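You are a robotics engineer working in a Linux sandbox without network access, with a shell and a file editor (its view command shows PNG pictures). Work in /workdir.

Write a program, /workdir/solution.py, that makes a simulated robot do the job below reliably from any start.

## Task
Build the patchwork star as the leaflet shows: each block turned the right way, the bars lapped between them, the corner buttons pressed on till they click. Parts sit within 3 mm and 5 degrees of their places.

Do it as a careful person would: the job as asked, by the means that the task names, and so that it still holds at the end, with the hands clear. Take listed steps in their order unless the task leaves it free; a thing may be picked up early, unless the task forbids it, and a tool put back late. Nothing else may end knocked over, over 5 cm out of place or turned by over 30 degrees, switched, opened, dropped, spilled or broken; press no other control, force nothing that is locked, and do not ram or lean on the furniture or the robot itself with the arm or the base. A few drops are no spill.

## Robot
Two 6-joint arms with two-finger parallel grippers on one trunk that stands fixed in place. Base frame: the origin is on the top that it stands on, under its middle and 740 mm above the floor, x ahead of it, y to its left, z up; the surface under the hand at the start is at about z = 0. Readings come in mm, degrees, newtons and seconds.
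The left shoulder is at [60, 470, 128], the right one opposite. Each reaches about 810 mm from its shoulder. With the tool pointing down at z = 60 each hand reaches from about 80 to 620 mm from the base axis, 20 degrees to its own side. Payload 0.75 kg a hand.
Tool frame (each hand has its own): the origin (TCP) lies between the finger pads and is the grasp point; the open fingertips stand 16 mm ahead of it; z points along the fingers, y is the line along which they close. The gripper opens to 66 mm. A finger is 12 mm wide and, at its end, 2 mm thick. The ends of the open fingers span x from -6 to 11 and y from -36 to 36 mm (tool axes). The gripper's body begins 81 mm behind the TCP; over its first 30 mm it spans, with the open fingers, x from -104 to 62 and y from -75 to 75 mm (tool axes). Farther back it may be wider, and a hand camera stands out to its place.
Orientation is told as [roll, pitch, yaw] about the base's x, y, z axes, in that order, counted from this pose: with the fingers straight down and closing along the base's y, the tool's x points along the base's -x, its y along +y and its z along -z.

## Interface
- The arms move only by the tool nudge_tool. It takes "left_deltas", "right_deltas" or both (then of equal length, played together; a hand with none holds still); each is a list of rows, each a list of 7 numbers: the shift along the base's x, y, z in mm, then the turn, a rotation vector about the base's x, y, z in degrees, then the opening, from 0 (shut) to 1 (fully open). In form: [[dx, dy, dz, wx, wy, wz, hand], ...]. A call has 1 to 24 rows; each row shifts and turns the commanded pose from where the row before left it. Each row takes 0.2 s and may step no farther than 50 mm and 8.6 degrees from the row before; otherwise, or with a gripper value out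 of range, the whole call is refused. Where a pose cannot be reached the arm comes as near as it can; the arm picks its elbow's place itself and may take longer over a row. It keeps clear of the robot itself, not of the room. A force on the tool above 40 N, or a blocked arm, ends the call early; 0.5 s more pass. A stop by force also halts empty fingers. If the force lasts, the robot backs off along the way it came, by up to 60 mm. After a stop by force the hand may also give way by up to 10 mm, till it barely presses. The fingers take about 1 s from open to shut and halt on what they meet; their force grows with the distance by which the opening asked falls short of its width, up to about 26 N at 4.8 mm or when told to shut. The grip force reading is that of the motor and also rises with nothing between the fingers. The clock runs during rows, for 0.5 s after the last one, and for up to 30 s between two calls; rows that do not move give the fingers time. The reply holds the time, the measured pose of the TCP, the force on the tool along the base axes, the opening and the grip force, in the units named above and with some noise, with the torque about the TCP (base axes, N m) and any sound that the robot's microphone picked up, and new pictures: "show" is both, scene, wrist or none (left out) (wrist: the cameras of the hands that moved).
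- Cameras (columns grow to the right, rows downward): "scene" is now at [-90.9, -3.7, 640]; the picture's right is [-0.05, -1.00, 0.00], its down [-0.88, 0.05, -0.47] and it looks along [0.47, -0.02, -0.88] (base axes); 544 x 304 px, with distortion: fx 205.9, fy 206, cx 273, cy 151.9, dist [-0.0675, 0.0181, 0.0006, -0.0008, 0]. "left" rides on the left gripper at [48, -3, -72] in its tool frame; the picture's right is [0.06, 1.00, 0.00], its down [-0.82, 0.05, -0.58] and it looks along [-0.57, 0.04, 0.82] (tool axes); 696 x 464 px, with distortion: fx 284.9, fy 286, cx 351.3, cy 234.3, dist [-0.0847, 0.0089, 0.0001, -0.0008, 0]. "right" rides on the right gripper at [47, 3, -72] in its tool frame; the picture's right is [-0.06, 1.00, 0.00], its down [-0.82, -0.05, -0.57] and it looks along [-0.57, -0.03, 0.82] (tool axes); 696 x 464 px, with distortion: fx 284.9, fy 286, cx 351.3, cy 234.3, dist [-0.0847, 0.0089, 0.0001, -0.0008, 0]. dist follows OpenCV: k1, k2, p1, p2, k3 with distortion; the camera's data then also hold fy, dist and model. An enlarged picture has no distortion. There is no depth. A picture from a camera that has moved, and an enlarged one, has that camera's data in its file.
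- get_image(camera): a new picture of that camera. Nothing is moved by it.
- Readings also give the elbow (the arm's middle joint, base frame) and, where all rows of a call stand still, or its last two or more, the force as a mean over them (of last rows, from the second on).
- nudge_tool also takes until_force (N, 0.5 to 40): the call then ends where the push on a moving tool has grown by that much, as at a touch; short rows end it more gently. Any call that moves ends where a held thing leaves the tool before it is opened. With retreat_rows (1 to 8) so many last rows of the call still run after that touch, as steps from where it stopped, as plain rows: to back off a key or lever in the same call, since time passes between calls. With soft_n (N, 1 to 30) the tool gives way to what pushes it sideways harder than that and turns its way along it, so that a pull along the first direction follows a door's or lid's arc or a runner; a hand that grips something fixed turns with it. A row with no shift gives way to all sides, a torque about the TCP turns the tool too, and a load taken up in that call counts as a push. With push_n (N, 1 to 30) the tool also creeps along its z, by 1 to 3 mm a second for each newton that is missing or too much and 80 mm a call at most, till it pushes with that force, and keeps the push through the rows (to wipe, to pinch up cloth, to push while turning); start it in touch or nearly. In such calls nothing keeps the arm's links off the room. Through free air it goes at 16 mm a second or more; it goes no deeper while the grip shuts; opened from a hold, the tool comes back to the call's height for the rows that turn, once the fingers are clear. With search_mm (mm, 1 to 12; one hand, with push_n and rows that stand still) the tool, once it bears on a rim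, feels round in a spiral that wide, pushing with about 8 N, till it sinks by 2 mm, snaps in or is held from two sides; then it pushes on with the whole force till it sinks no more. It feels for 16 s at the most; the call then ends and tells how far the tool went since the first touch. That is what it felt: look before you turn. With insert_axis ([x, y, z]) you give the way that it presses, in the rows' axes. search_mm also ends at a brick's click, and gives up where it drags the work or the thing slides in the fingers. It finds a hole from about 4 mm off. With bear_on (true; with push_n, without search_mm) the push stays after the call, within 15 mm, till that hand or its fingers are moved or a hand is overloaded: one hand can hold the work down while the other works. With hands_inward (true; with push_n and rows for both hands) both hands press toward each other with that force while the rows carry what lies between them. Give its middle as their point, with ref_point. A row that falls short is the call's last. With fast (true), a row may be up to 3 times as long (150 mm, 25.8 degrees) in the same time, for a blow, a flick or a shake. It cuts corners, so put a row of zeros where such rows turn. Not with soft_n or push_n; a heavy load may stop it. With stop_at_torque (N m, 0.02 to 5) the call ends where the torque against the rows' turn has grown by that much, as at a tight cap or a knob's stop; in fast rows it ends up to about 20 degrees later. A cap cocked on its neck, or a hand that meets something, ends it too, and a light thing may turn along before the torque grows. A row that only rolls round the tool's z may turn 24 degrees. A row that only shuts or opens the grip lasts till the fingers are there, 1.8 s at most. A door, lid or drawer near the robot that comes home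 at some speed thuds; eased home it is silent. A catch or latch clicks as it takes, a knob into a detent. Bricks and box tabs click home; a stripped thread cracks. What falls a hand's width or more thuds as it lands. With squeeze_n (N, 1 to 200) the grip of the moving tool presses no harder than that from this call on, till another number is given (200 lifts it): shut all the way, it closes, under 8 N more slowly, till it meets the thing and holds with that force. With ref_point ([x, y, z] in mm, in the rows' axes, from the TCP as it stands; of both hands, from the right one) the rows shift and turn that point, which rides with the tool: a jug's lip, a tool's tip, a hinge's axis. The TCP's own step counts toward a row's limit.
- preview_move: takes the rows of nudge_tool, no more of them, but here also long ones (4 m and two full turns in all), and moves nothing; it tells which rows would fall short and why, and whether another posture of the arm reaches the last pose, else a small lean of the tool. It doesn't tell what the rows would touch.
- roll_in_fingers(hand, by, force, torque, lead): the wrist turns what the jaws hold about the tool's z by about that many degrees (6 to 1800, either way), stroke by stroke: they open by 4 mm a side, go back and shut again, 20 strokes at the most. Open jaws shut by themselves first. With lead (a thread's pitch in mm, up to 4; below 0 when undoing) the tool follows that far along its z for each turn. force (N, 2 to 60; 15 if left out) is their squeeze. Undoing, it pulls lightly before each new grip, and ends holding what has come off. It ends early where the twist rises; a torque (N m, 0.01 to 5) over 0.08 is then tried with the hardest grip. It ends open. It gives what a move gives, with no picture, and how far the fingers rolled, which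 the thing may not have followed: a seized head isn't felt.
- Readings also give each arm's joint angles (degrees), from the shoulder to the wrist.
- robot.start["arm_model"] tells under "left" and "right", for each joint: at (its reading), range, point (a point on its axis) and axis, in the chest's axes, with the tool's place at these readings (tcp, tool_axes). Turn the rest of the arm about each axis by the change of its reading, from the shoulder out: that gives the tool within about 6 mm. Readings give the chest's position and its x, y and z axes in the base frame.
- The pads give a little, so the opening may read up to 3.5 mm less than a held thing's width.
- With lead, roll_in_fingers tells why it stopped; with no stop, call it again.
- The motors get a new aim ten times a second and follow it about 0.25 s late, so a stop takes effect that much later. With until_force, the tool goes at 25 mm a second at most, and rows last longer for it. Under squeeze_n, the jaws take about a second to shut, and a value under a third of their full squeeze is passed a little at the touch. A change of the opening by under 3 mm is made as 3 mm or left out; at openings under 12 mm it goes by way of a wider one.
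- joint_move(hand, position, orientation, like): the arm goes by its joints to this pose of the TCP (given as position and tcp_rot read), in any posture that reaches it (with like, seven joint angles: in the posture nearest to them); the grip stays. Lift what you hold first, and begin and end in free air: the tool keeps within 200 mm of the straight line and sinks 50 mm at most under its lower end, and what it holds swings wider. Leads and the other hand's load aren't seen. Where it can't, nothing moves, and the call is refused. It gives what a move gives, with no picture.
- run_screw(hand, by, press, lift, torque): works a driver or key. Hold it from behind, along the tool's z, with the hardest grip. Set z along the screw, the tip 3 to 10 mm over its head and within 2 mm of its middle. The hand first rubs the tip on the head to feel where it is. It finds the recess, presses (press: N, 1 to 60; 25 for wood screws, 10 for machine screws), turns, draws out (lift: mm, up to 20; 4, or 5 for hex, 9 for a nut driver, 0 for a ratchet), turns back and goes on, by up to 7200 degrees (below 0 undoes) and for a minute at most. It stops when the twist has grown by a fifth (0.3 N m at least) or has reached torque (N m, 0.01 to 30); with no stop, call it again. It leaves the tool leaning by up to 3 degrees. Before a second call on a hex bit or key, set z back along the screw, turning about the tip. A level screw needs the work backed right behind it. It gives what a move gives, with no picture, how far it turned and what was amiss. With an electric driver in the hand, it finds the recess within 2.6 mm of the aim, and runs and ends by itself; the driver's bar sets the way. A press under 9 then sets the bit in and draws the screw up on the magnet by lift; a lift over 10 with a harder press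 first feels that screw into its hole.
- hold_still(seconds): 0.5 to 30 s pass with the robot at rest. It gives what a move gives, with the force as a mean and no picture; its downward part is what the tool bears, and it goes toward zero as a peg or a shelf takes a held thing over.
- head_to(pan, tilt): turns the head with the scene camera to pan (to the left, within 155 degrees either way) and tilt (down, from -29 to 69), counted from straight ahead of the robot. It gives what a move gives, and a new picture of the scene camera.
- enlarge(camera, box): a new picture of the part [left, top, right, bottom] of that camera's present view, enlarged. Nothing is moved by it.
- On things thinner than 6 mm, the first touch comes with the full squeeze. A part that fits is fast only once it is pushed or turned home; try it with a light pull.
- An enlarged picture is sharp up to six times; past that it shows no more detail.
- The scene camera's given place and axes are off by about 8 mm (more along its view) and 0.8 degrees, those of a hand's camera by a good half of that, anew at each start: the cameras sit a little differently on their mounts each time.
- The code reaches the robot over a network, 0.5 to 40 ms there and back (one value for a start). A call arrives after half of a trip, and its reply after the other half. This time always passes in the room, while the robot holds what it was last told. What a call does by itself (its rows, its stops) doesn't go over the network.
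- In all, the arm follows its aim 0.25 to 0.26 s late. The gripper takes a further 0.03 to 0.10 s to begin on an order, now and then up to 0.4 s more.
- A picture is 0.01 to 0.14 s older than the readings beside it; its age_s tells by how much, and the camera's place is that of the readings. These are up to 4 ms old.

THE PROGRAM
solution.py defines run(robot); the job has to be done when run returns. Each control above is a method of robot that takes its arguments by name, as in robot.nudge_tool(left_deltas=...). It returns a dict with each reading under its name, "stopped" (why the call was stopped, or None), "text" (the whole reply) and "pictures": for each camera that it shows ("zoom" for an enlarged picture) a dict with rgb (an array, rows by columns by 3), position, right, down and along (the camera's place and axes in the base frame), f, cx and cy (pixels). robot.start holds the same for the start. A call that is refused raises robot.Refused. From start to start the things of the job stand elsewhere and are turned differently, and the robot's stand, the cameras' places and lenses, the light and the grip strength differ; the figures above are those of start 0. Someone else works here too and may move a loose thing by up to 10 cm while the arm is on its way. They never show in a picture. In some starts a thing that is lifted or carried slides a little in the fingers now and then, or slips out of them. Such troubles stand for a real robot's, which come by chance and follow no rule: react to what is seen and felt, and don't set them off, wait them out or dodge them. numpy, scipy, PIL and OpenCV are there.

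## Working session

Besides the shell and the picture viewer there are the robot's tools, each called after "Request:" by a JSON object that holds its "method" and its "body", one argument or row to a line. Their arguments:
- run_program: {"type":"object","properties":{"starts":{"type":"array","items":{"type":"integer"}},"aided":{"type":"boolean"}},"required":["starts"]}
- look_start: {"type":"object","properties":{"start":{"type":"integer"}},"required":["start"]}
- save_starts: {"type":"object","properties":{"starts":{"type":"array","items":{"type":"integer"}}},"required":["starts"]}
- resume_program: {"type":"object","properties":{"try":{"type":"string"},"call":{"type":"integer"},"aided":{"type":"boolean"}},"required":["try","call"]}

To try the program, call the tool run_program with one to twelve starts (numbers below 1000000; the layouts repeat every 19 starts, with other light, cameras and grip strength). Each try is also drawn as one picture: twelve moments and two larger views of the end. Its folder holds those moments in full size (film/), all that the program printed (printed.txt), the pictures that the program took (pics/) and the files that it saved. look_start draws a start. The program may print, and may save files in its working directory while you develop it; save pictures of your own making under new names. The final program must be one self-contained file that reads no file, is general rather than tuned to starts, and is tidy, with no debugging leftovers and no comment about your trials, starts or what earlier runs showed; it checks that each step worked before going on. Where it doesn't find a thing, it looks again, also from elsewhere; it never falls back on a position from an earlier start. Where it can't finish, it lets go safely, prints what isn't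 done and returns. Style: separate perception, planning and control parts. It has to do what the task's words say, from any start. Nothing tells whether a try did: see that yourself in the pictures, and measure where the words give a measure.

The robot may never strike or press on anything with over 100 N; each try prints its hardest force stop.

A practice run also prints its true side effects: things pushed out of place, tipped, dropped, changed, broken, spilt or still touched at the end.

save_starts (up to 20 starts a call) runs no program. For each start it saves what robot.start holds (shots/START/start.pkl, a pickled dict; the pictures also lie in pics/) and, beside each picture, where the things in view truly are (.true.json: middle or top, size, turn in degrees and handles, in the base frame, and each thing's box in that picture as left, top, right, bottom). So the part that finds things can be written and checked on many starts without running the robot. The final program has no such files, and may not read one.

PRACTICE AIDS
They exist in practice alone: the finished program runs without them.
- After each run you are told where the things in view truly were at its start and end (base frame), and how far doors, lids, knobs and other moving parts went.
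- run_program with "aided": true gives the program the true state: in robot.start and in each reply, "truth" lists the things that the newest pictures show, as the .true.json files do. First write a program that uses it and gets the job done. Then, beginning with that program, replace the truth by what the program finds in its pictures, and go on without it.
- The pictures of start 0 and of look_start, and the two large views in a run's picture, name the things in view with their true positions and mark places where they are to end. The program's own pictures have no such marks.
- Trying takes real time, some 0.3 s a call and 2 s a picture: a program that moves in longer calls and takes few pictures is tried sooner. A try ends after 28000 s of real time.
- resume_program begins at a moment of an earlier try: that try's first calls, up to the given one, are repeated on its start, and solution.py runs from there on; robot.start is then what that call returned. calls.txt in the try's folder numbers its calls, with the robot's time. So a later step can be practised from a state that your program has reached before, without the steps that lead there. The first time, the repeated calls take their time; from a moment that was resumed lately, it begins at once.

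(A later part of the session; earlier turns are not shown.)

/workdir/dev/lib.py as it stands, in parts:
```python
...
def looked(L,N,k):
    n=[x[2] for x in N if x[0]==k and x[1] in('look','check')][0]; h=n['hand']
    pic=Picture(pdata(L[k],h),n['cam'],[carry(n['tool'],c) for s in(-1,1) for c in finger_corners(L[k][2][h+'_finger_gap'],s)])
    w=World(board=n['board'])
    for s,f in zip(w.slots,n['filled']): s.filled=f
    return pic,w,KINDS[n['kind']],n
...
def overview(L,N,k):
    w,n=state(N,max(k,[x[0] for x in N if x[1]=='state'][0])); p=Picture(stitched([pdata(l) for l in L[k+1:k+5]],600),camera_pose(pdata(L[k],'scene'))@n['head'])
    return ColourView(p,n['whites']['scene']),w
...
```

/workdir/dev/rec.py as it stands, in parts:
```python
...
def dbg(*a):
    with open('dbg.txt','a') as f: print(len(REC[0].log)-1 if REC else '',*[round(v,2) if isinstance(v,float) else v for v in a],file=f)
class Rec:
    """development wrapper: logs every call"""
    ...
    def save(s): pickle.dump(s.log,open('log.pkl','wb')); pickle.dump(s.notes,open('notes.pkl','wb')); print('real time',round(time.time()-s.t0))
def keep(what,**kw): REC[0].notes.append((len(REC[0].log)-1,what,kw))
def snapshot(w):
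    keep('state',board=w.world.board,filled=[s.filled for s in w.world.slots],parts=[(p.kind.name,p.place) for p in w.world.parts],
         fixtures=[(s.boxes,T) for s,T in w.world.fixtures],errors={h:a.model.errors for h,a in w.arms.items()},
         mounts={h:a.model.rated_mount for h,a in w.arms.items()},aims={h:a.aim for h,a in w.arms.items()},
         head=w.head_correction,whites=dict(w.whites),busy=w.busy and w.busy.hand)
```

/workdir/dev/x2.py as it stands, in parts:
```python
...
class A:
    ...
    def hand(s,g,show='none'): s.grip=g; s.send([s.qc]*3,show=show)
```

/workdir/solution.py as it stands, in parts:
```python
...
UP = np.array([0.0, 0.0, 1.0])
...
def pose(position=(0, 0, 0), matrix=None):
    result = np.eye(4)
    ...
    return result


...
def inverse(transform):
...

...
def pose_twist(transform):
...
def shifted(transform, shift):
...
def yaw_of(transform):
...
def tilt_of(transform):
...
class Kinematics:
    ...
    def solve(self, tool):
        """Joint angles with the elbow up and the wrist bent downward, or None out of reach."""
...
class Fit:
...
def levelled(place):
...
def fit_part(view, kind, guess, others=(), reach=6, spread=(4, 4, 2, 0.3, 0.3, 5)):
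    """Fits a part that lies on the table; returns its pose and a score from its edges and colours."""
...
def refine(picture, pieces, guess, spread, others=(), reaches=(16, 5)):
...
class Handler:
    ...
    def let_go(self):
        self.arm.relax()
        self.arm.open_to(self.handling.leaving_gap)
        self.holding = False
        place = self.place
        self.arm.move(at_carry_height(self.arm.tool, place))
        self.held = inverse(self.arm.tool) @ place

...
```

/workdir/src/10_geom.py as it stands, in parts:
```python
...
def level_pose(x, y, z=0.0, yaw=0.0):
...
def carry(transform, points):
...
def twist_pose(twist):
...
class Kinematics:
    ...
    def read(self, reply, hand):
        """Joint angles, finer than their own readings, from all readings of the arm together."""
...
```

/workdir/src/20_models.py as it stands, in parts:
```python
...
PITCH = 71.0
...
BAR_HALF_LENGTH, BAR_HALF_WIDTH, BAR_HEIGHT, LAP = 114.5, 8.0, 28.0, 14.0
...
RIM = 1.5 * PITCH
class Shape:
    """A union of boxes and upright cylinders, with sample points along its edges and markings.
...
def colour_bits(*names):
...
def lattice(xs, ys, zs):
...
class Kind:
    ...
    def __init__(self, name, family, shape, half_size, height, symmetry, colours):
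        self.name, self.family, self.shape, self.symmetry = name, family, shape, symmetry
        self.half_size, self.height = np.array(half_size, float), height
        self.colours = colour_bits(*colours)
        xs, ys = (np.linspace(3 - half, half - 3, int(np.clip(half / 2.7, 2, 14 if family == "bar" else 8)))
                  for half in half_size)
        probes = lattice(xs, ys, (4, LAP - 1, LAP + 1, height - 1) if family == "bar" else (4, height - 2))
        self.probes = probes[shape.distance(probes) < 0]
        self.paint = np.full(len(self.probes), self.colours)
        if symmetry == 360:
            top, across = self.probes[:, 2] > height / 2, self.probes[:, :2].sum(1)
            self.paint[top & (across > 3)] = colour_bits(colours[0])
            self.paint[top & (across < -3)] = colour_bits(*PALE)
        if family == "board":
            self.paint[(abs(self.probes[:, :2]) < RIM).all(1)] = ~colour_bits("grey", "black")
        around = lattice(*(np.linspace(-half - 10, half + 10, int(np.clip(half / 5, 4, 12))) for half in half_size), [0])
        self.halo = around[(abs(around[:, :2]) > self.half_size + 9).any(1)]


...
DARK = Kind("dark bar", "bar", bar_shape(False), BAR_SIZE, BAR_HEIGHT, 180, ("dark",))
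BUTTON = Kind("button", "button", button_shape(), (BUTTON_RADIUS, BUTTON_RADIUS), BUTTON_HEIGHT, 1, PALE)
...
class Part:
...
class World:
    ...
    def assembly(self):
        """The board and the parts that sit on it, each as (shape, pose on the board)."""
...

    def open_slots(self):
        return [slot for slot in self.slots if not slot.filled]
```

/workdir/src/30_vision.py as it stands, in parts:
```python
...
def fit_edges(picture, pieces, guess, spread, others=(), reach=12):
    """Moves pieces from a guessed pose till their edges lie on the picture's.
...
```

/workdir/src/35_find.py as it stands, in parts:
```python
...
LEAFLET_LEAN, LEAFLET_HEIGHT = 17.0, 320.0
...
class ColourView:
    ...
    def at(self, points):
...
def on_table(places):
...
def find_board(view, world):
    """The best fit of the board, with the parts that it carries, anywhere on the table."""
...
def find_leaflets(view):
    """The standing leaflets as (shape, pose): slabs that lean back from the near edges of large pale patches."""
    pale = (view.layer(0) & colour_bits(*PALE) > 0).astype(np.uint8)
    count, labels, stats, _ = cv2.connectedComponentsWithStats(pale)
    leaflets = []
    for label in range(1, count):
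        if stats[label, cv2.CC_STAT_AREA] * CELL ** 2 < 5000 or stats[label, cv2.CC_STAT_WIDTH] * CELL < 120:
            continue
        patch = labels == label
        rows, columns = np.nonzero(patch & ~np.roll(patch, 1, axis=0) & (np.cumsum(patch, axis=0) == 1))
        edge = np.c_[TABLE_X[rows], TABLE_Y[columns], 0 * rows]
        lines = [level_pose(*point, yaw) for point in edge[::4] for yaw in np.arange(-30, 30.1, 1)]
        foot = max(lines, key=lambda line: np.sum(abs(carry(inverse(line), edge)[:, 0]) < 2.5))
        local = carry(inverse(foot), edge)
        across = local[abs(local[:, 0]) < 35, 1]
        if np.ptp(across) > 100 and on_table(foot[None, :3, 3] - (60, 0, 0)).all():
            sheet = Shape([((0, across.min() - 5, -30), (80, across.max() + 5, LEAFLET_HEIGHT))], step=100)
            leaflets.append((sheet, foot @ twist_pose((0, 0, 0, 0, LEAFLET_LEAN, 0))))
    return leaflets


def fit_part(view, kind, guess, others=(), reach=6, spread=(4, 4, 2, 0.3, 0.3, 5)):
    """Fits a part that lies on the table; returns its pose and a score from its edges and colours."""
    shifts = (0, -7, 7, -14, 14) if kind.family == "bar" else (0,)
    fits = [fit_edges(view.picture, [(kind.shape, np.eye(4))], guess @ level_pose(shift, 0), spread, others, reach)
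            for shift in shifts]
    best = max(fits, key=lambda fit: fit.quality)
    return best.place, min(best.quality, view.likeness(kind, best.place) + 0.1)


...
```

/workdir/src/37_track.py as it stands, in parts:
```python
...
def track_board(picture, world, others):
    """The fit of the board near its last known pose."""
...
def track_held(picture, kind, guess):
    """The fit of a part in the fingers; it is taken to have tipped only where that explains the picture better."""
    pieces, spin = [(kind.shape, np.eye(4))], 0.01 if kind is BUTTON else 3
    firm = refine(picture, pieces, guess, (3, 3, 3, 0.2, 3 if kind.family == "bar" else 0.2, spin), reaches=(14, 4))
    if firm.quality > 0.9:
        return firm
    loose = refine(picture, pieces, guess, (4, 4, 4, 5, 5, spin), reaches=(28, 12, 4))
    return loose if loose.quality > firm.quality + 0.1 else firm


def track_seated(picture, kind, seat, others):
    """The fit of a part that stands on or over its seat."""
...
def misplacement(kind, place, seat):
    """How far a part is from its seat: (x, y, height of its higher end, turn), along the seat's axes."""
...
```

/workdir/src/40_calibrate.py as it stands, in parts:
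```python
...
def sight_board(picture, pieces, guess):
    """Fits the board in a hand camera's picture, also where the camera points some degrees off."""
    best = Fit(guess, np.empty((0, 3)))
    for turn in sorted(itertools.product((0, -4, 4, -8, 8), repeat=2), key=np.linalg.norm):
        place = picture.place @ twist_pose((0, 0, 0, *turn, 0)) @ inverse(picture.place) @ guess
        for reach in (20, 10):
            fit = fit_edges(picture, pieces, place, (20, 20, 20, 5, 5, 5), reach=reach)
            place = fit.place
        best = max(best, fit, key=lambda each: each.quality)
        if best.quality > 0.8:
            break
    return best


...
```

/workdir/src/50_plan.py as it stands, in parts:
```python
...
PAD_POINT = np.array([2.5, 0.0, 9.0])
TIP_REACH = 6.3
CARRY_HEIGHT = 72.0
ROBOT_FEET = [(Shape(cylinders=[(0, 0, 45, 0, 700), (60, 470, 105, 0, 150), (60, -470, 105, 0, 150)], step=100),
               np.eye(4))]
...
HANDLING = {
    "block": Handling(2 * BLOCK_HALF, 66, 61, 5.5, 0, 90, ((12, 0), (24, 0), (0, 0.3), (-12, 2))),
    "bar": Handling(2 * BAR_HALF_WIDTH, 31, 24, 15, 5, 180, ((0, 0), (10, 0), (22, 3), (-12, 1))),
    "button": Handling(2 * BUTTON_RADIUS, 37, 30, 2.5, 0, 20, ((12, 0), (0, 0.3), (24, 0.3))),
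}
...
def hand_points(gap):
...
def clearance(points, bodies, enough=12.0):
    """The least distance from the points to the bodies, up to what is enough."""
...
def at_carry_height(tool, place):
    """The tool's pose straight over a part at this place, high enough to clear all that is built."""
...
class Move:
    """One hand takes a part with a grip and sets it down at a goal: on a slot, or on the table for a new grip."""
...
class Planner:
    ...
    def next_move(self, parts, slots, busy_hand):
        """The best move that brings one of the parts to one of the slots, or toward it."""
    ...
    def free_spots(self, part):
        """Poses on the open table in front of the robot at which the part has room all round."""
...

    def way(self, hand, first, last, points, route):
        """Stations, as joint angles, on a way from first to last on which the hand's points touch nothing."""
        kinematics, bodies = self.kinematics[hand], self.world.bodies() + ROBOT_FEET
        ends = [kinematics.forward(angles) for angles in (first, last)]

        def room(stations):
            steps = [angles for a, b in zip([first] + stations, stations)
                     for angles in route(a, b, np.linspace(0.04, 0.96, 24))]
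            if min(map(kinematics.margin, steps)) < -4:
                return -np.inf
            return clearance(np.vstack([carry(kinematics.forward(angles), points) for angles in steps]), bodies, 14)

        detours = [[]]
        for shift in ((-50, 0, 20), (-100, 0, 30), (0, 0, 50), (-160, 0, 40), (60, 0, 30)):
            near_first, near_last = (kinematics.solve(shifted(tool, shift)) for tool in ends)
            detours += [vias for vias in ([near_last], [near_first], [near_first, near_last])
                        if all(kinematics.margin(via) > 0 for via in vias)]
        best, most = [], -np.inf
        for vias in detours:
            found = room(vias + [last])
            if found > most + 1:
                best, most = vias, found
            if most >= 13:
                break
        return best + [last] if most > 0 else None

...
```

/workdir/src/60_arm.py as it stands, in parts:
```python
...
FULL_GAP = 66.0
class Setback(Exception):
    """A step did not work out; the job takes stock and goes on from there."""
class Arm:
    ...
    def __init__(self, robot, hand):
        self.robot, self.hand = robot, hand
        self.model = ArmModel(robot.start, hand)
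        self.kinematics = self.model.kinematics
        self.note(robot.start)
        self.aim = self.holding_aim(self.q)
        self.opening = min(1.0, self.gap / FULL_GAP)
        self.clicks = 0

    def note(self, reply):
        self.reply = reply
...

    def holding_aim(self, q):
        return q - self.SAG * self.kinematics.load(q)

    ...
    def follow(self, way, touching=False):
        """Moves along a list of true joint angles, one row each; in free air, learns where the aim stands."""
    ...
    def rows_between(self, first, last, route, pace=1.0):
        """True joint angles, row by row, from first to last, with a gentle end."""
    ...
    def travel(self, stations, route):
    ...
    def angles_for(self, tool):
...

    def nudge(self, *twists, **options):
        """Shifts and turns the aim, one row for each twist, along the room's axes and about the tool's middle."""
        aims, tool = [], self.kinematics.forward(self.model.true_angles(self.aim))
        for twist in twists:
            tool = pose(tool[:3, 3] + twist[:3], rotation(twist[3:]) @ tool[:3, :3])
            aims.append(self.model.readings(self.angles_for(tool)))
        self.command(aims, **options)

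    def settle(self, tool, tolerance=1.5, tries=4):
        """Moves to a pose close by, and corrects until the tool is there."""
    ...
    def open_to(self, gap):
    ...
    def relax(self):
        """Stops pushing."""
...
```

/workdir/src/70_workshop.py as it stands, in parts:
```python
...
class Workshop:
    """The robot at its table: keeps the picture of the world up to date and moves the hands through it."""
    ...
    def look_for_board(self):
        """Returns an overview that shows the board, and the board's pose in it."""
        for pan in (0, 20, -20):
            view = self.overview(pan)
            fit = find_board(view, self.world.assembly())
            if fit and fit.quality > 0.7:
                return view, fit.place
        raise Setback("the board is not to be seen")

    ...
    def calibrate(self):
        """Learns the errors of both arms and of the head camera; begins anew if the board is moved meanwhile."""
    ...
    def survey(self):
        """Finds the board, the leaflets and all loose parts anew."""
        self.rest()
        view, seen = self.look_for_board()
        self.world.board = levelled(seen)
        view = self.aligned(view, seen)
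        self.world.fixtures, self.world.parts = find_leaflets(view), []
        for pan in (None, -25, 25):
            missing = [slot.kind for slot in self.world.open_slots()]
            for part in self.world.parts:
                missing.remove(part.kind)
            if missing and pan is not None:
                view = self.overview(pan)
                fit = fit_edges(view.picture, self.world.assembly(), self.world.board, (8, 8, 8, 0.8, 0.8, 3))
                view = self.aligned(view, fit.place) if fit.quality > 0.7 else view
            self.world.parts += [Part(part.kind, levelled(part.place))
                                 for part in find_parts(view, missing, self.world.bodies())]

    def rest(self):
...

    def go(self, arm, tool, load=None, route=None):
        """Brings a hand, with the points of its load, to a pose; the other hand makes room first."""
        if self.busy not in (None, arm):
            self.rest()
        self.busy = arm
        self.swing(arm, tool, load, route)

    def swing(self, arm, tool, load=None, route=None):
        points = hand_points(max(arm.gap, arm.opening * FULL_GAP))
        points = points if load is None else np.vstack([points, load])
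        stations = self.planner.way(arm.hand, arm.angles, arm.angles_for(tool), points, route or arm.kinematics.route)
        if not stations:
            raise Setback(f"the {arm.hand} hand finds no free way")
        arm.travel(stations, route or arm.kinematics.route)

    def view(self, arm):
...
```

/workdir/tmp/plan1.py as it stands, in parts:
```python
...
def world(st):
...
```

View /workdir/tmp/a.png

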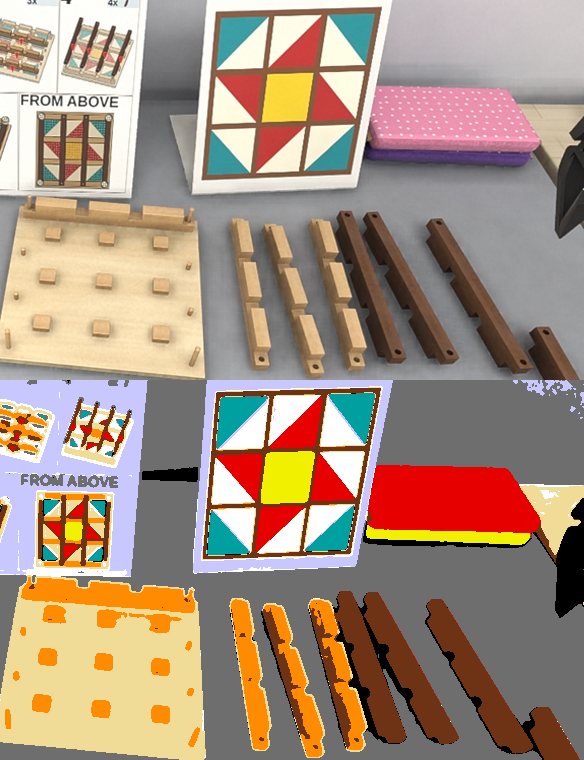

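```bash
cd /workdir && python3 - <<'E'
import re
def sub(f,a,b,n=1):
    s=open(f).read(); assert s.count(a)>=1,(f,a); open(f,'w').write(s.replace(a,b) if n==0 else s.replace(a,b,n))
sub('src/20_models.py','''        if family == "board":
            self.paint''','''        if family == "bar":
            self.paint[self.probes[:, 2] < height - 2] |= colour_bits("dark")
        if family == "board":
            self.paint''')
sub('src/35_find.py','''    shifts = (0, -7, 7, -14, 14) if kind.family == "bar" else (0,)
    fits = [fit_edges(view.picture, [(kind.shape, np.eye(4))], guess @ level_pose(shift, 0), spread, others, reach)
            for shift in shifts]
    best = max(fits, key=lambda fit: fit.quality)
    return''','''    best = Fit(guess, np.empty((0, 3)))
    for across in (0, -5, 5) if kind.family == "bar" else (0,):
        for along in (0, -7, 7, -14, 14) if kind.family == "bar" else (0,):
            fit = fit_edges(view.picture, [(kind.shape, np.eye(4))], guess @ level_pose(along, across), spread, others, reach)
            best = max(best, fit, key=lambda each: each.quality)
        if not 0.5 < best.quality < 0.85:
            break
    return''')
sub('src/35_find.py','''        if np.ptp(across) > 100 and on_table(foot[None, :3, 3] - (60, 0, 0)).all():
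            sheet = Shape([((0, across.min() - 5, -30), (80, across.max() + 5, LEAFLET_HEIGHT))], step=100)
            leaflets.append((sheet, foot @ twist_pose((0, 0, 0, 0, LEAFLET_LEAN, 0))))
''','''        place = foot @ twist_pose((0, 0, 0, 0, LEAFLET_LEAN, 0))
        printed = view.at(carry(place, lattice([0], np.arange(across.min(), across.max(), 3), np.arange(0, 200, 3))))
        if np.ptp(across) > 100 and all(np.mean(printed == colour_bits(name)) > 0.002 for name in ("teal", "red")):
            leaflets.append((Shape([((0, across.min() - 5, -30), (80, across.max() + 5, LEAFLET_HEIGHT))], step=100), place))
''')
sub('src/70_workshop.py','''            fit = find_board(view, self.world.assembly())
            if fit and fit.quality > 0.7:''','''            fit = find_board(view, self.world)
            if fit.quality > 0.7:''')
E
(python3 tmp/det2.py 0 1 10 11 12 13 & sleep 1; sed 's#tmp/a.png#tmp/b.png#' tmp/det2.py > tmp/det2b.py; python3 tmp/det2b.py 5 14 15 16 17 18; wait)
```

```text
0 0.99 20 2 [2.51 1.82] [100, 99, 98, 97, 97, 98, 97, 96, 96, 96, 95, 95, 94, 87, 88, 86, 93, 93, 92, 91] 1.6 4.6
1 1.0 20 2 [2.02 1.17] [100, 98, 98, 98, 98, 98, 98, 98, 98, 97, 97, 96, 97, 95, 89, 85, 95, 95, 95, 93] 1.6 4.3
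10 0.98 20 2 [2.58 1.58] [100, 99, 98, 98, 97, 96, 97, 95, 96, 95, 94, 94, 92, 93, 84, 78, 91, 93, 92, 90] 1.5 4.7
11 0.99 20 2 [2.52 1.06] [100, 99, 98, 98, 99, 98, 98, 97, 97, 97, 97, 96, 95, 96, 96, 91, 95, 93, 92, 91] 1.4 3.6
12 1.0 20 2 [2.12 0.84] [99, 99, 99, 98, 98, 98, 98, 96, 96, 96, 95, 94, 92, 88, 88, 86, 95, 93, 92, 90] 2.4 3.9
13 1.0 20 2 [4.27 1.38] [99, 99, 98, 98, 96, 95, 96, 98, 96, 96, 96, 95, 95, 93, 92, 86, 93, 94, 93, 93] 2.4 4.1
5 0.99 20 2 [4.49 2.05] [98, 98, 98, 99, 97, 97, 96, 93, 95, 94, 94, 93, 89, 86, 85, 85, 96, 96, 95, 92] 2.8 4.3
14 0.97 20 2 [2.86 0.87] [99, 98, 98, 97, 98, 98, 97, 97, 98, 98, 95, 97, 94, 94, 91, 85, 95, 94, 93, 92] 1.9 3.9
15 1.0 20 2 [1.92 0.98] [98, 97, 97, 97, 97, 97, 95, 96, 95, 96, 92, 91, 93, 89, 87, 87, 92, 90, 89, 88] 2.3 4.2
16 0.99 19 2 [4.15 0.68] [98, 98, 98, 97, 98, 96, 97, 97, 95, 93, 93, 87, 87, 86, 84, 96, 95, 90, 90] 1.2 3.8
17 0.99 20 2 [2.05 1.65] [99, 99, 99, 98, 98, 98, 98, 96, 95, 96, 96, 96, 95, 91, 91, 90, 94, 93, 93, 92] 1.8 3.7
18 1.0 19 2 [3.25 0.64] [98, 98, 97, 98, 97, 96, 96, 94, 95, 93, 93, 90, 92, 90, 88, 91, 88, 87, 87] 1.9 3.3
```

```bash
cd /workdir && python3 - <<'E'
def sub(f,a,b,n=1):
    s=open(f).read(); assert s.count(a)>=1,(f,a); open(f,'w').write(s.replace(a,b) if n==0 else s.replace(a,b,n))
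sub('src/37_track.py','''    firm = refine(picture, pieces, guess, (3, 3, 3, 0.2, 3 if kind.family == "bar" else 0.2, spin), reaches=(14, 4))
    if firm.quality > 0.9:
        return firm
''','''    spread = (3, 3, 3, 0.2, 3 if kind.family == "bar" else 0.2, spin)
    firm = max((refine(picture, pieces, guess, spread, reaches=reaches) for reaches in ((5, 3), (14, 4))),
               key=lambda fit: fit.quality)
    if firm.quality > 0.9:
        return firm
''')
sub('src/60_arm.py','''        self.clicks = 0
''','''        self.clicks = 0
        self.cargo = None
''')
sub('src/60_arm.py','''    def holding_aim(self, q):''','''    def points(self):
        """Points on the outside of the hand and of what it carries, in the tool's frame."""
        points = hand_points(max(self.gap, self.opening * FULL_GAP))
        if self.cargo:
            points = np.vstack([points, carry(self.cargo.place, self.cargo.kind.shape.points[::3])])
        return points

    def holding_aim(self, q):''')
sub('src/60_arm.py','''    def nudge(self,''','''    def rise_to(self, height):
        """Moves straight up, slowly at first, till the hand and its cargo are at this height over the table."""
        way = height - carry(self.tool, self.points())[:, 2].min()
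        if way > 3:
            start, route = self.tool, self.kinematics.route
            clear, top = (self.angles_for(shifted(start, rise * UP)) for rise in (min(way, 30), way))
            self.follow(self.rows_between(self.angles, clear, route, 0.25) + self.rows_between(clear, top, route, 0.5))

    def nudge(self,''')
sub('src/70_workshop.py','''    def go(self, arm, tool, load=None, route=None):
        """Brings a hand, with the points of its load, to a pose; the other hand makes room first."""''','''    def go(self, arm, tool, route=None):
        """Brings a hand to a pose; the other hand makes room first."""''')
sub('src/70_workshop.py','''        self.swing(arm, tool, load, route)

    def swing(self, arm, tool, load=None, route=None):
        points = hand_points(max(arm.gap, arm.opening * FULL_GAP))
        points = points if load is None else np.vstack([points, load])
        stations = self.planner.way(arm.hand, arm.angles, arm.angles_for(tool), points, route or arm.kinematics.route)
        if not stations:
            raise Setback(f"the {arm.hand} hand finds no free way")
        arm.travel(stations, route or arm.kinematics.route)
''','''        self.swing(arm, tool, route)

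    def swing(self, arm, tool, route=None):
        route = route or arm.kinematics.route
        stations = self.planner.way(arm.hand, arm.angles, arm.angles_for(tool), arm.points(), route)
        if not stations:
            raise Setback(f"the {arm.hand} hand finds no free way")
        arm.travel(stations, route)
''')
sub('src/70_workshop.py','''            for part in self.world.parts:
                missing.remove(part.kind)
''','''            for part in self.world.parts + [arm.cargo for arm in self.arms.values() if arm.cargo]:
                missing.remove(part.kind)
''')
sub('src/20_models.py','''    def open_slots(self):
        return [slot for slot in self.slots if not slot.filled]''','''    def open_slots(self):
        return [slot for slot in self.slots if not slot.filled]

    def next_slots(self):
        """The open slots of the leaflet's first unfinished step."""
        return [slot for slot in self.open_slots() if slot.step == self.open_slots()[0].step]''')
E
cat > src/80_handle.py <<'E'


class Handler:
    """Carries out one planned move."""

    TRIMS = ((0, 0), (0, 0), (1.5, 0), (-1.5, 0), (0, 1), (0, -1), (3, 0), (-3, 0))
    PUSH, CLICK_PUSH = 8.0, 36.0

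    def __init__(self, workshop, move):
        self.workshop, self.world, self.move = workshop, workshop.world, move
        self.arm, self.kind, self.slot = workshop.arms[move.hand], move.part.kind, move.slot
        self.handling = HANDLING[self.kind.family]
        self.seat, self.seat_on_board = move.goal, inverse(self.world.board) @ move.goal
        self.clicks = self.arm.clicks

    @property
    def place(self):
        return self.arm.tool @ self.arm.cargo.place

    @property
    def error(self):
        return misplacement(self.kind, self.place, self.seat)

    @property
    def clicked(self):
        return self.arm.clicks > self.clicks

    def over_seat(self, height, aside=(0, 0)):
        return self.seat @ level_pose(*aside, height) @ inverse(self.arm.cargo.place)

    def carry_out(self):
        if not self.arm.cargo:
            self.take()
        self.workshop.go(self.arm, self.over_seat(CARRY_HEIGHT - self.seat[2, 3]))
        if self.slot:
            self.fit_in()
            self.make_sure()
        else:
            self.set_down()

    def see_part(self, guess, reaches, tolerance):
        """Measures where the part to be taken lies for this hand."""
        view, others, place = self.workshop.view(self.arm), self.world.bodies(without=self.move.part), guess
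        for reach in reaches:
            place, score = fit_part(view, self.kind, place, others, reach, (8, 8, 5, 0.3, 0.3, 5))
        keep('hover', hand=self.arm.hand, kind=self.kind.name, cam=view.picture.place, tool=self.arm.tool, place=place, board=self.world.board, filled=[x.filled for x in self.world.slots])  #DBG
        dbg('hover', round(score, 2), pose_twist(inverse(guess) @ place))  #DBG
        if score < 0.6 or np.linalg.norm(place[:2, 3] - guess[:2, 3]) > tolerance:
            raise Setback(f"the {self.kind.name} is not where it was")
        return level_pose(*place[:3, 3], yaw_of(guess if self.kind is BUTTON else place))

    def see_held(self, picture):
        """Measures how the part sits in the fingers."""
        if self.arm.gap < self.handling.width - 4:
            raise Setback(f"the {self.kind.name} has slipped out")
        fit = track_held(picture, self.kind, self.place)
        dbg('  held', round(fit.quality, 2), pose_twist(inverse(self.place) @ fit.place))  #DBG
        if fit.quality < 0.5:
            raise Setback(f"the {self.kind.name} sits badly in the fingers")
        self.arm.cargo.place = inverse(self.arm.tool) @ fit.place

    def see_board(self, picture):
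        """Measures where the board, and with it the seat, stands for this hand."""
        fit = track_board(picture, self.world, [(self.kind.shape, self.place if self.arm.cargo else self.seat)])
        dbg('  board', round(fit.quality, 2), len(fit.points), pose_twist(inverse(self.world.board) @ fit.place))  #DBG
        if fit.quality < 0.6:
            raise Setback("the board is not where it was")
        self.world.board, self.seat = levelled(fit.place), fit.place @ self.seat_on_board
        return fit.place

    def look(self, pushing=False):
        picture = self.arm.picture(pushing)
        self.see_held(picture)
        board = self.see_board(picture)
        keep('look', hand=self.arm.hand, kind=self.kind.name, cam=picture.place, tool=self.arm.tool, place=self.place, board=board, seat=self.seat, filled=[x.filled for x in self.world.slots])  #DBG
        dbg('look', self.error, self.arm.force)  #DBG

    def take(self):
        arm, part, grip = self.arm, self.move.part, self.move.grip
        arm.opening = self.handling.taking_gap / FULL_GAP
        self.workshop.go(arm, at_carry_height(part.place @ grip, part.place))
        place = self.see_part(part.place, (24, 8), 16)
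        arm.settle(shifted(place @ grip, (self.kind.height - self.handling.tip_height + 10) * UP), 2.5)
        place = self.see_part(place, (8,), 6)
        arm.move(shifted(place @ grip, UP), 0.3)
        arm.settle(place @ grip, 1.5, 2)
        dbg('at part', pose_twist(inverse(place @ grip) @ arm.tool), arm.force)  #DBG
        held = inverse(arm.tool) @ place
        arm.open_to(0)
        dbg('gripped', arm.gap, arm.force)  #DBG
        if abs(arm.gap - self.handling.width + 1) > 3:
            arm.open_to(self.handling.taking_gap)
            raise Setback(f"the fingers did not close on the {self.kind.name}")
        self.world.parts.remove(part)
        arm.cargo = Part(self.kind, held)
        arm.rise_to(CARRY_HEIGHT)
        self.see_held(arm.picture())

    def let_go(self):
        arm, top = self.arm, self.place[2, 3] + self.handling.tip_height
        arm.relax()
        arm.open_to(self.handling.leaving_gap)
        arm.cargo = None
        arm.rise_to(max(CARRY_HEIGHT + self.handling.tip_height, top + 35))

    def set_down(self):
        self.see_held(self.arm.picture())
        self.arm.move(self.over_seat(8))
        self.arm.move(self.over_seat(-2), 0.15, touching=True)
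        dbg('down', self.error, self.arm.force)  #DBG
        self.world.parts.append(Part(self.kind, levelled(self.place)))
        self.let_go()

    def fit_in(self):
        """Lines the part up over its seat and sinks it; where it catches, draws it out and aims a little aside."""
        arm, entry = self.arm, self.slot.entry
        top = BAR_HEIGHT if self.kind is DARK else entry
        by_fixed_bar = self.kind.family == "block" and self.slot.local[1, 3] > PITCH / 2
        aside = self.seat_on_board[:2, :2].T @ (0, -3 * by_fixed_bar)
        self.look()
        arm.settle(self.over_seat(max(top, BAR_HEIGHT * by_fixed_bar) + 13, aside), 2)
        for attempt, trim in enumerate(self.TRIMS):
            arm.move(self.over_seat(top + 7, aside))
            self.look()
            arm.move(self.over_seat(top + 2.5, trim))
            dbg('ready', self.error, arm.force)  #DBG
            for height in dict.fromkeys((top - 3, entry - 3)):
                if arm.force[2] < self.PUSH:
                    arm.move(self.over_seat(height, trim), 0.06, touching=True)
                    dbg('tap', self.error, arm.force)  #DBG
            if self.sink():
                dbg('RESULT', self.kind.name, self.slot.local[:2, 3], 'tries', attempt + 1)  #DBG
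                self.let_go()
                return
            arm.rise_to(self.seat[2, 3] + top + 13)
        raise Setback(f"the {self.kind.name} does not go in")

    def give_way(self):
        """The sideways step that takes half of the sideways force off the hand."""
        force = self.arm.force[:2]
        return 0.5 * force * max(0.0, 1 - 2 / (np.linalg.norm(force) + 1e-9))

    def sink(self):
        """Pushes the part down its guides, giving way to the side; tells whether it got to the end."""
        arm, depth, seen_at = self.arm, self.handling.short_of_seat, np.inf
        for _ in range(30):
            if self.kind.family == "bar" and (self.error[2] < seen_at - 6 or self.error[2] < depth + 0.8):
                before = self.error[2]
                self.look(pushing=True)
                seen_at = self.error[2]
                if seen_at > before + 2.5:
                    return False
            x, y, height, turn = self.error
            if self.kind is BUTTON:
                if self.clicked or arm.force[2] > (15 if height < self.slot.entry - 2.5 else self.PUSH):
                    return self.clicked or height < self.slot.entry - 2.5
            elif height < depth + 0.8 or arm.force[2] > self.PUSH:
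                return height < depth + 1.5
            shift = self.give_way() if self.give_way().any() else -0.5 * self.seat[:2, :2] @ (x, y)
            arm.nudge((*shift, -np.clip(height - depth, 1.5, 2 if arm.force[2] > 4 else 4), 0, 0, -0.5 * turn))
            dbg('sink', self.error, arm.force, 'CLICK' * self.clicked)  #DBG
        return False

    def see_seated(self):
        picture = self.arm.picture()
        board = self.see_board(picture)
        fit = track_seated(picture, self.kind, self.seat, [(shape, board @ local) for shape, local in self.world.assembly()])
        keep('check', hand=self.arm.hand, kind=self.kind.name, cam=picture.place, tool=self.arm.tool, place=fit.place, board=board, seat=self.seat, filled=[x.filled for x in self.world.slots])  #DBG
        dbg('CHECK', round(fit.quality, 2), pose_twist(inverse(self.seat) @ fit.place))  #DBG
        return fit

    def make_sure(self):
        """Looks at the part that was let go, and presses it home if it stands proud or has not clicked."""
        for presses_left in (3, 2, 1, 0):
            fit = self.see_seated()
            x, y, height, turn = misplacement(self.kind, fit.place, self.seat)
            if fit.quality < 0.6 or np.hypot(x, y) > 2.5 or abs(turn) > 3:
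                break
            if self.clicked if self.kind is BUTTON else height < 2.2:
                self.slot.filled = True
                return
            if presses_left:
                self.press(fit.place)
        raise Setback(f"the {self.kind.name} does not sit in its place")

    def press(self, place):
        """Presses with the shut fingertips on the part's top, nearer to its higher end."""
        arm, slope = self.arm, (inverse(self.seat) @ place)[2, 0]
        along = np.sign(slope) * PITCH * (self.kind.family == "bar" and abs(slope) * RIM > 1)
        spot = carry(place, (along, 0, self.kind.height))
        tool = pose(spot - arm.tool[:3, :3] @ FINGERTIP, arm.tool[:3, :3])
        arm.open_to(0)
        arm.settle(shifted(tool, 10 * UP), 2)
        arm.move(shifted(tool, -UP), 0.1, touching=True)
        for _ in range(25):
            dbg('press', carry(arm.tool, FINGERTIP) - spot, arm.force, 'CLICK' * self.clicked)  #DBG
            if self.clicked or arm.force[2] > (self.CLICK_PUSH - 3 if self.kind is BUTTON else 1.5 * self.PUSH):
                break
            arm.nudge((*self.give_way(), -2, 0, 0, 0))
        arm.relax()
        arm.rise_to(max(CARRY_HEIGHT + self.handling.tip_height, spot[2] + 30))
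        arm.open_to(FULL_GAP)
E
cat > src/90_job.py <<'E'

# ======================================================================================
# The job
# ======================================================================================


class Job:
    """Fills the slots step by step; after a setback it takes stock and plans anew."""

    MOST_SETBACKS = 8

    def __init__(self, robot):
        self.workshop = Workshop(robot)
        self.world, self.planner = self.workshop.world, self.workshop.planner

    def build(self):
        self.workshop.calibrate()
        for _ in range(self.MOST_SETBACKS):
            try:
                self.take_stock()
                while self.world.open_slots():
                    self.make_move()
                return
            except Setback as setback:
                dbg('SETBACK', setback)  #DBG
                print(f"Setback: {setback}.")

    def make_move(self):
        snapshot(self.workshop)  #DBG
        slots, busy = self.world.next_slots(), self.workshop.busy
        parts = [part for part in self.world.parts if any(part.kind is slot.kind for slot in slots)]
        move = self.planner.next_move(parts, slots, busy and busy.hand)
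        if move is None:
            raise Setback(f"no {slots[0].kind.family} is to be had")
        dbg('MOVE', move.hand, move.part.kind.name, move.part.place[:2, 3], move.slot and move.slot.local[:2, 3], 'lean', round(180 - tilt_of(move.grip)), 'reach', round(np.linalg.norm((move.goal[:3, 3] - self.planner.kinematics[move.hand].shoulder)[:2])))  #DBG
        Handler(self.workshop, move).carry_out()

    def take_stock(self):
        """Lifts the hands clear, looks the table over, and puts down what a hand still holds."""
        for arm in self.workshop.arms.values():
            if arm.cargo and arm.gap < HANDLING[arm.cargo.kind.family].width - 4:
                arm.cargo = None
            arm.rise_to(CARRY_HEIGHT + 15)
            if arm is self.workshop.busy: arm.picture()  #DBG
        self.workshop.survey()
        dbg('SURVEY', len(self.world.parts), len(self.world.open_slots()))  #DBG
        for arm in self.workshop.arms.values():
            if arm.cargo:
                move = self.planner.putting_down(arm.hand, arm.cargo)
                if move is None:
                    raise Setback(f"there is no room to put the {arm.cargo.kind.name} down")
                Handler(self.workshop, move).carry_out()


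def run(robot):
    robot = Rec(robot)  #DBG
    job = Job(robot)
    try:
        job.build()
        job.workshop.rest()
        job.workshop.overview()  #DBG
    except Exception:
        print(traceback.format_exc()[-500:])
    print(len(job.world.open_slots()), 'open')
    robot.save()  #DBG
E
python3 - <<'E'
def sub(f,a,b,n=1):
    s=open(f).read(); assert s.count(a)>=1,(f,a); open(f,'w').write(s.replace(a,b) if n==0 else s.replace(a,b,n))
sub('/workdir/src/50_plan.py','''TIP_REACH = 6.3
''','''FINGERTIP = np.array([2.5, 0.0, 15.3])
TIP_REACH = 6.3
''')
sub('/workdir/src/50_plan.py','''    def way(self, hand,''','''    def putting_down(self, hand, cargo):
        """A move that sets what a hand holds on a free spot of the table."""
        kinematics, grip, bodies = self.kinematics[hand], inverse(cargo.place), self.world.bodies() + ROBOT_FEET
        points, moves = hand_points(HANDLING[cargo.kind.family].taking_gap), []
        for spot, turn in itertools.product(self.free_spots(cargo), (0, 90, 180, 270)):
            goal = spot @ level_pose(0, 0, 0, turn)
            tools = (goal @ grip, at_carry_height(goal @ grip, goal))
            margin = min(kinematics.margin(kinematics.solve(tool)) for tool in tools)
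            if (margin > 8 and (cargo.kind.family != "bar" or turn % 180 == 0)
                    and clearance(np.vstack([carry(tool, points) for tool in tools]), bodies) > 8):
                moves.append(Move(hand, cargo, grip, goal, None, np.linalg.norm(goal[:2, 3] - (200, 0)) / 100 + 20 / margin))
        return min(moves, key=lambda move: move.cost, default=None)

    def way(self, hand,''')
E
cat > dev/build.sh <<'E'
#!/bin/bash
# development build: sources + recorder
cd /workdir && cat src/*.py dev/rec.py > solution.py && python3 -c "import ast;ast.parse(open('solution.py').read())" && wc -l solution.py
E
chmod +x dev/build.sh; sed -i "s/x\[1\] in('look','check')/x[1] in('look','check','hover')/" dev/lib.py
# lib.py must know dbg
grep -n "def dbg" dev/*.py; dev/build.sh
```

```text
dev/rec.py:4:def dbg(*a):
1708 solution.py
```

```bash
cd /workdir && python3 - <<'E'
def sub(f,a,b,n=1):
    s=open(f).read(); assert s.count(a)>=1,(f,a); open(f,'w').write(s.replace(a,b) if n==0 else s.replace(a,b,n))
sub('src/90_job.py','''            arm.rise_to(CARRY_HEIGHT + 15)
''','''            elif not arm.cargo and arm.opening == 0 and arm.gap > 8:
                arm.open_to(arm.gap + 10)
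            arm.rise_to(CARRY_HEIGHT)
''')
sub('src/80_handle.py','''        arm, top = self.arm, self.place[2, 3] + self.handling.tip_height
        arm.relax()
        arm.open_to(self.handling.leaving_gap)
        arm.cargo = None
        arm.rise_to(max(CARRY_HEIGHT + self.handling.tip_height, top + 35))
''','''        self.arm.relax()
        self.arm.open_to(self.handling.leaving_gap)
        self.arm.cargo = None
        self.arm.rise_to(CARRY_HEIGHT + self.handling.tip_height)
''')
sub('src/80_handle.py','''        arm.rise_to(max(CARRY_HEIGHT + self.handling.tip_height, spot[2] + 30))
''','''        arm.rise_to(CARRY_HEIGHT + self.handling.tip_height)
''')
E
dev/build.sh
```

```text
1709 solution.py
```

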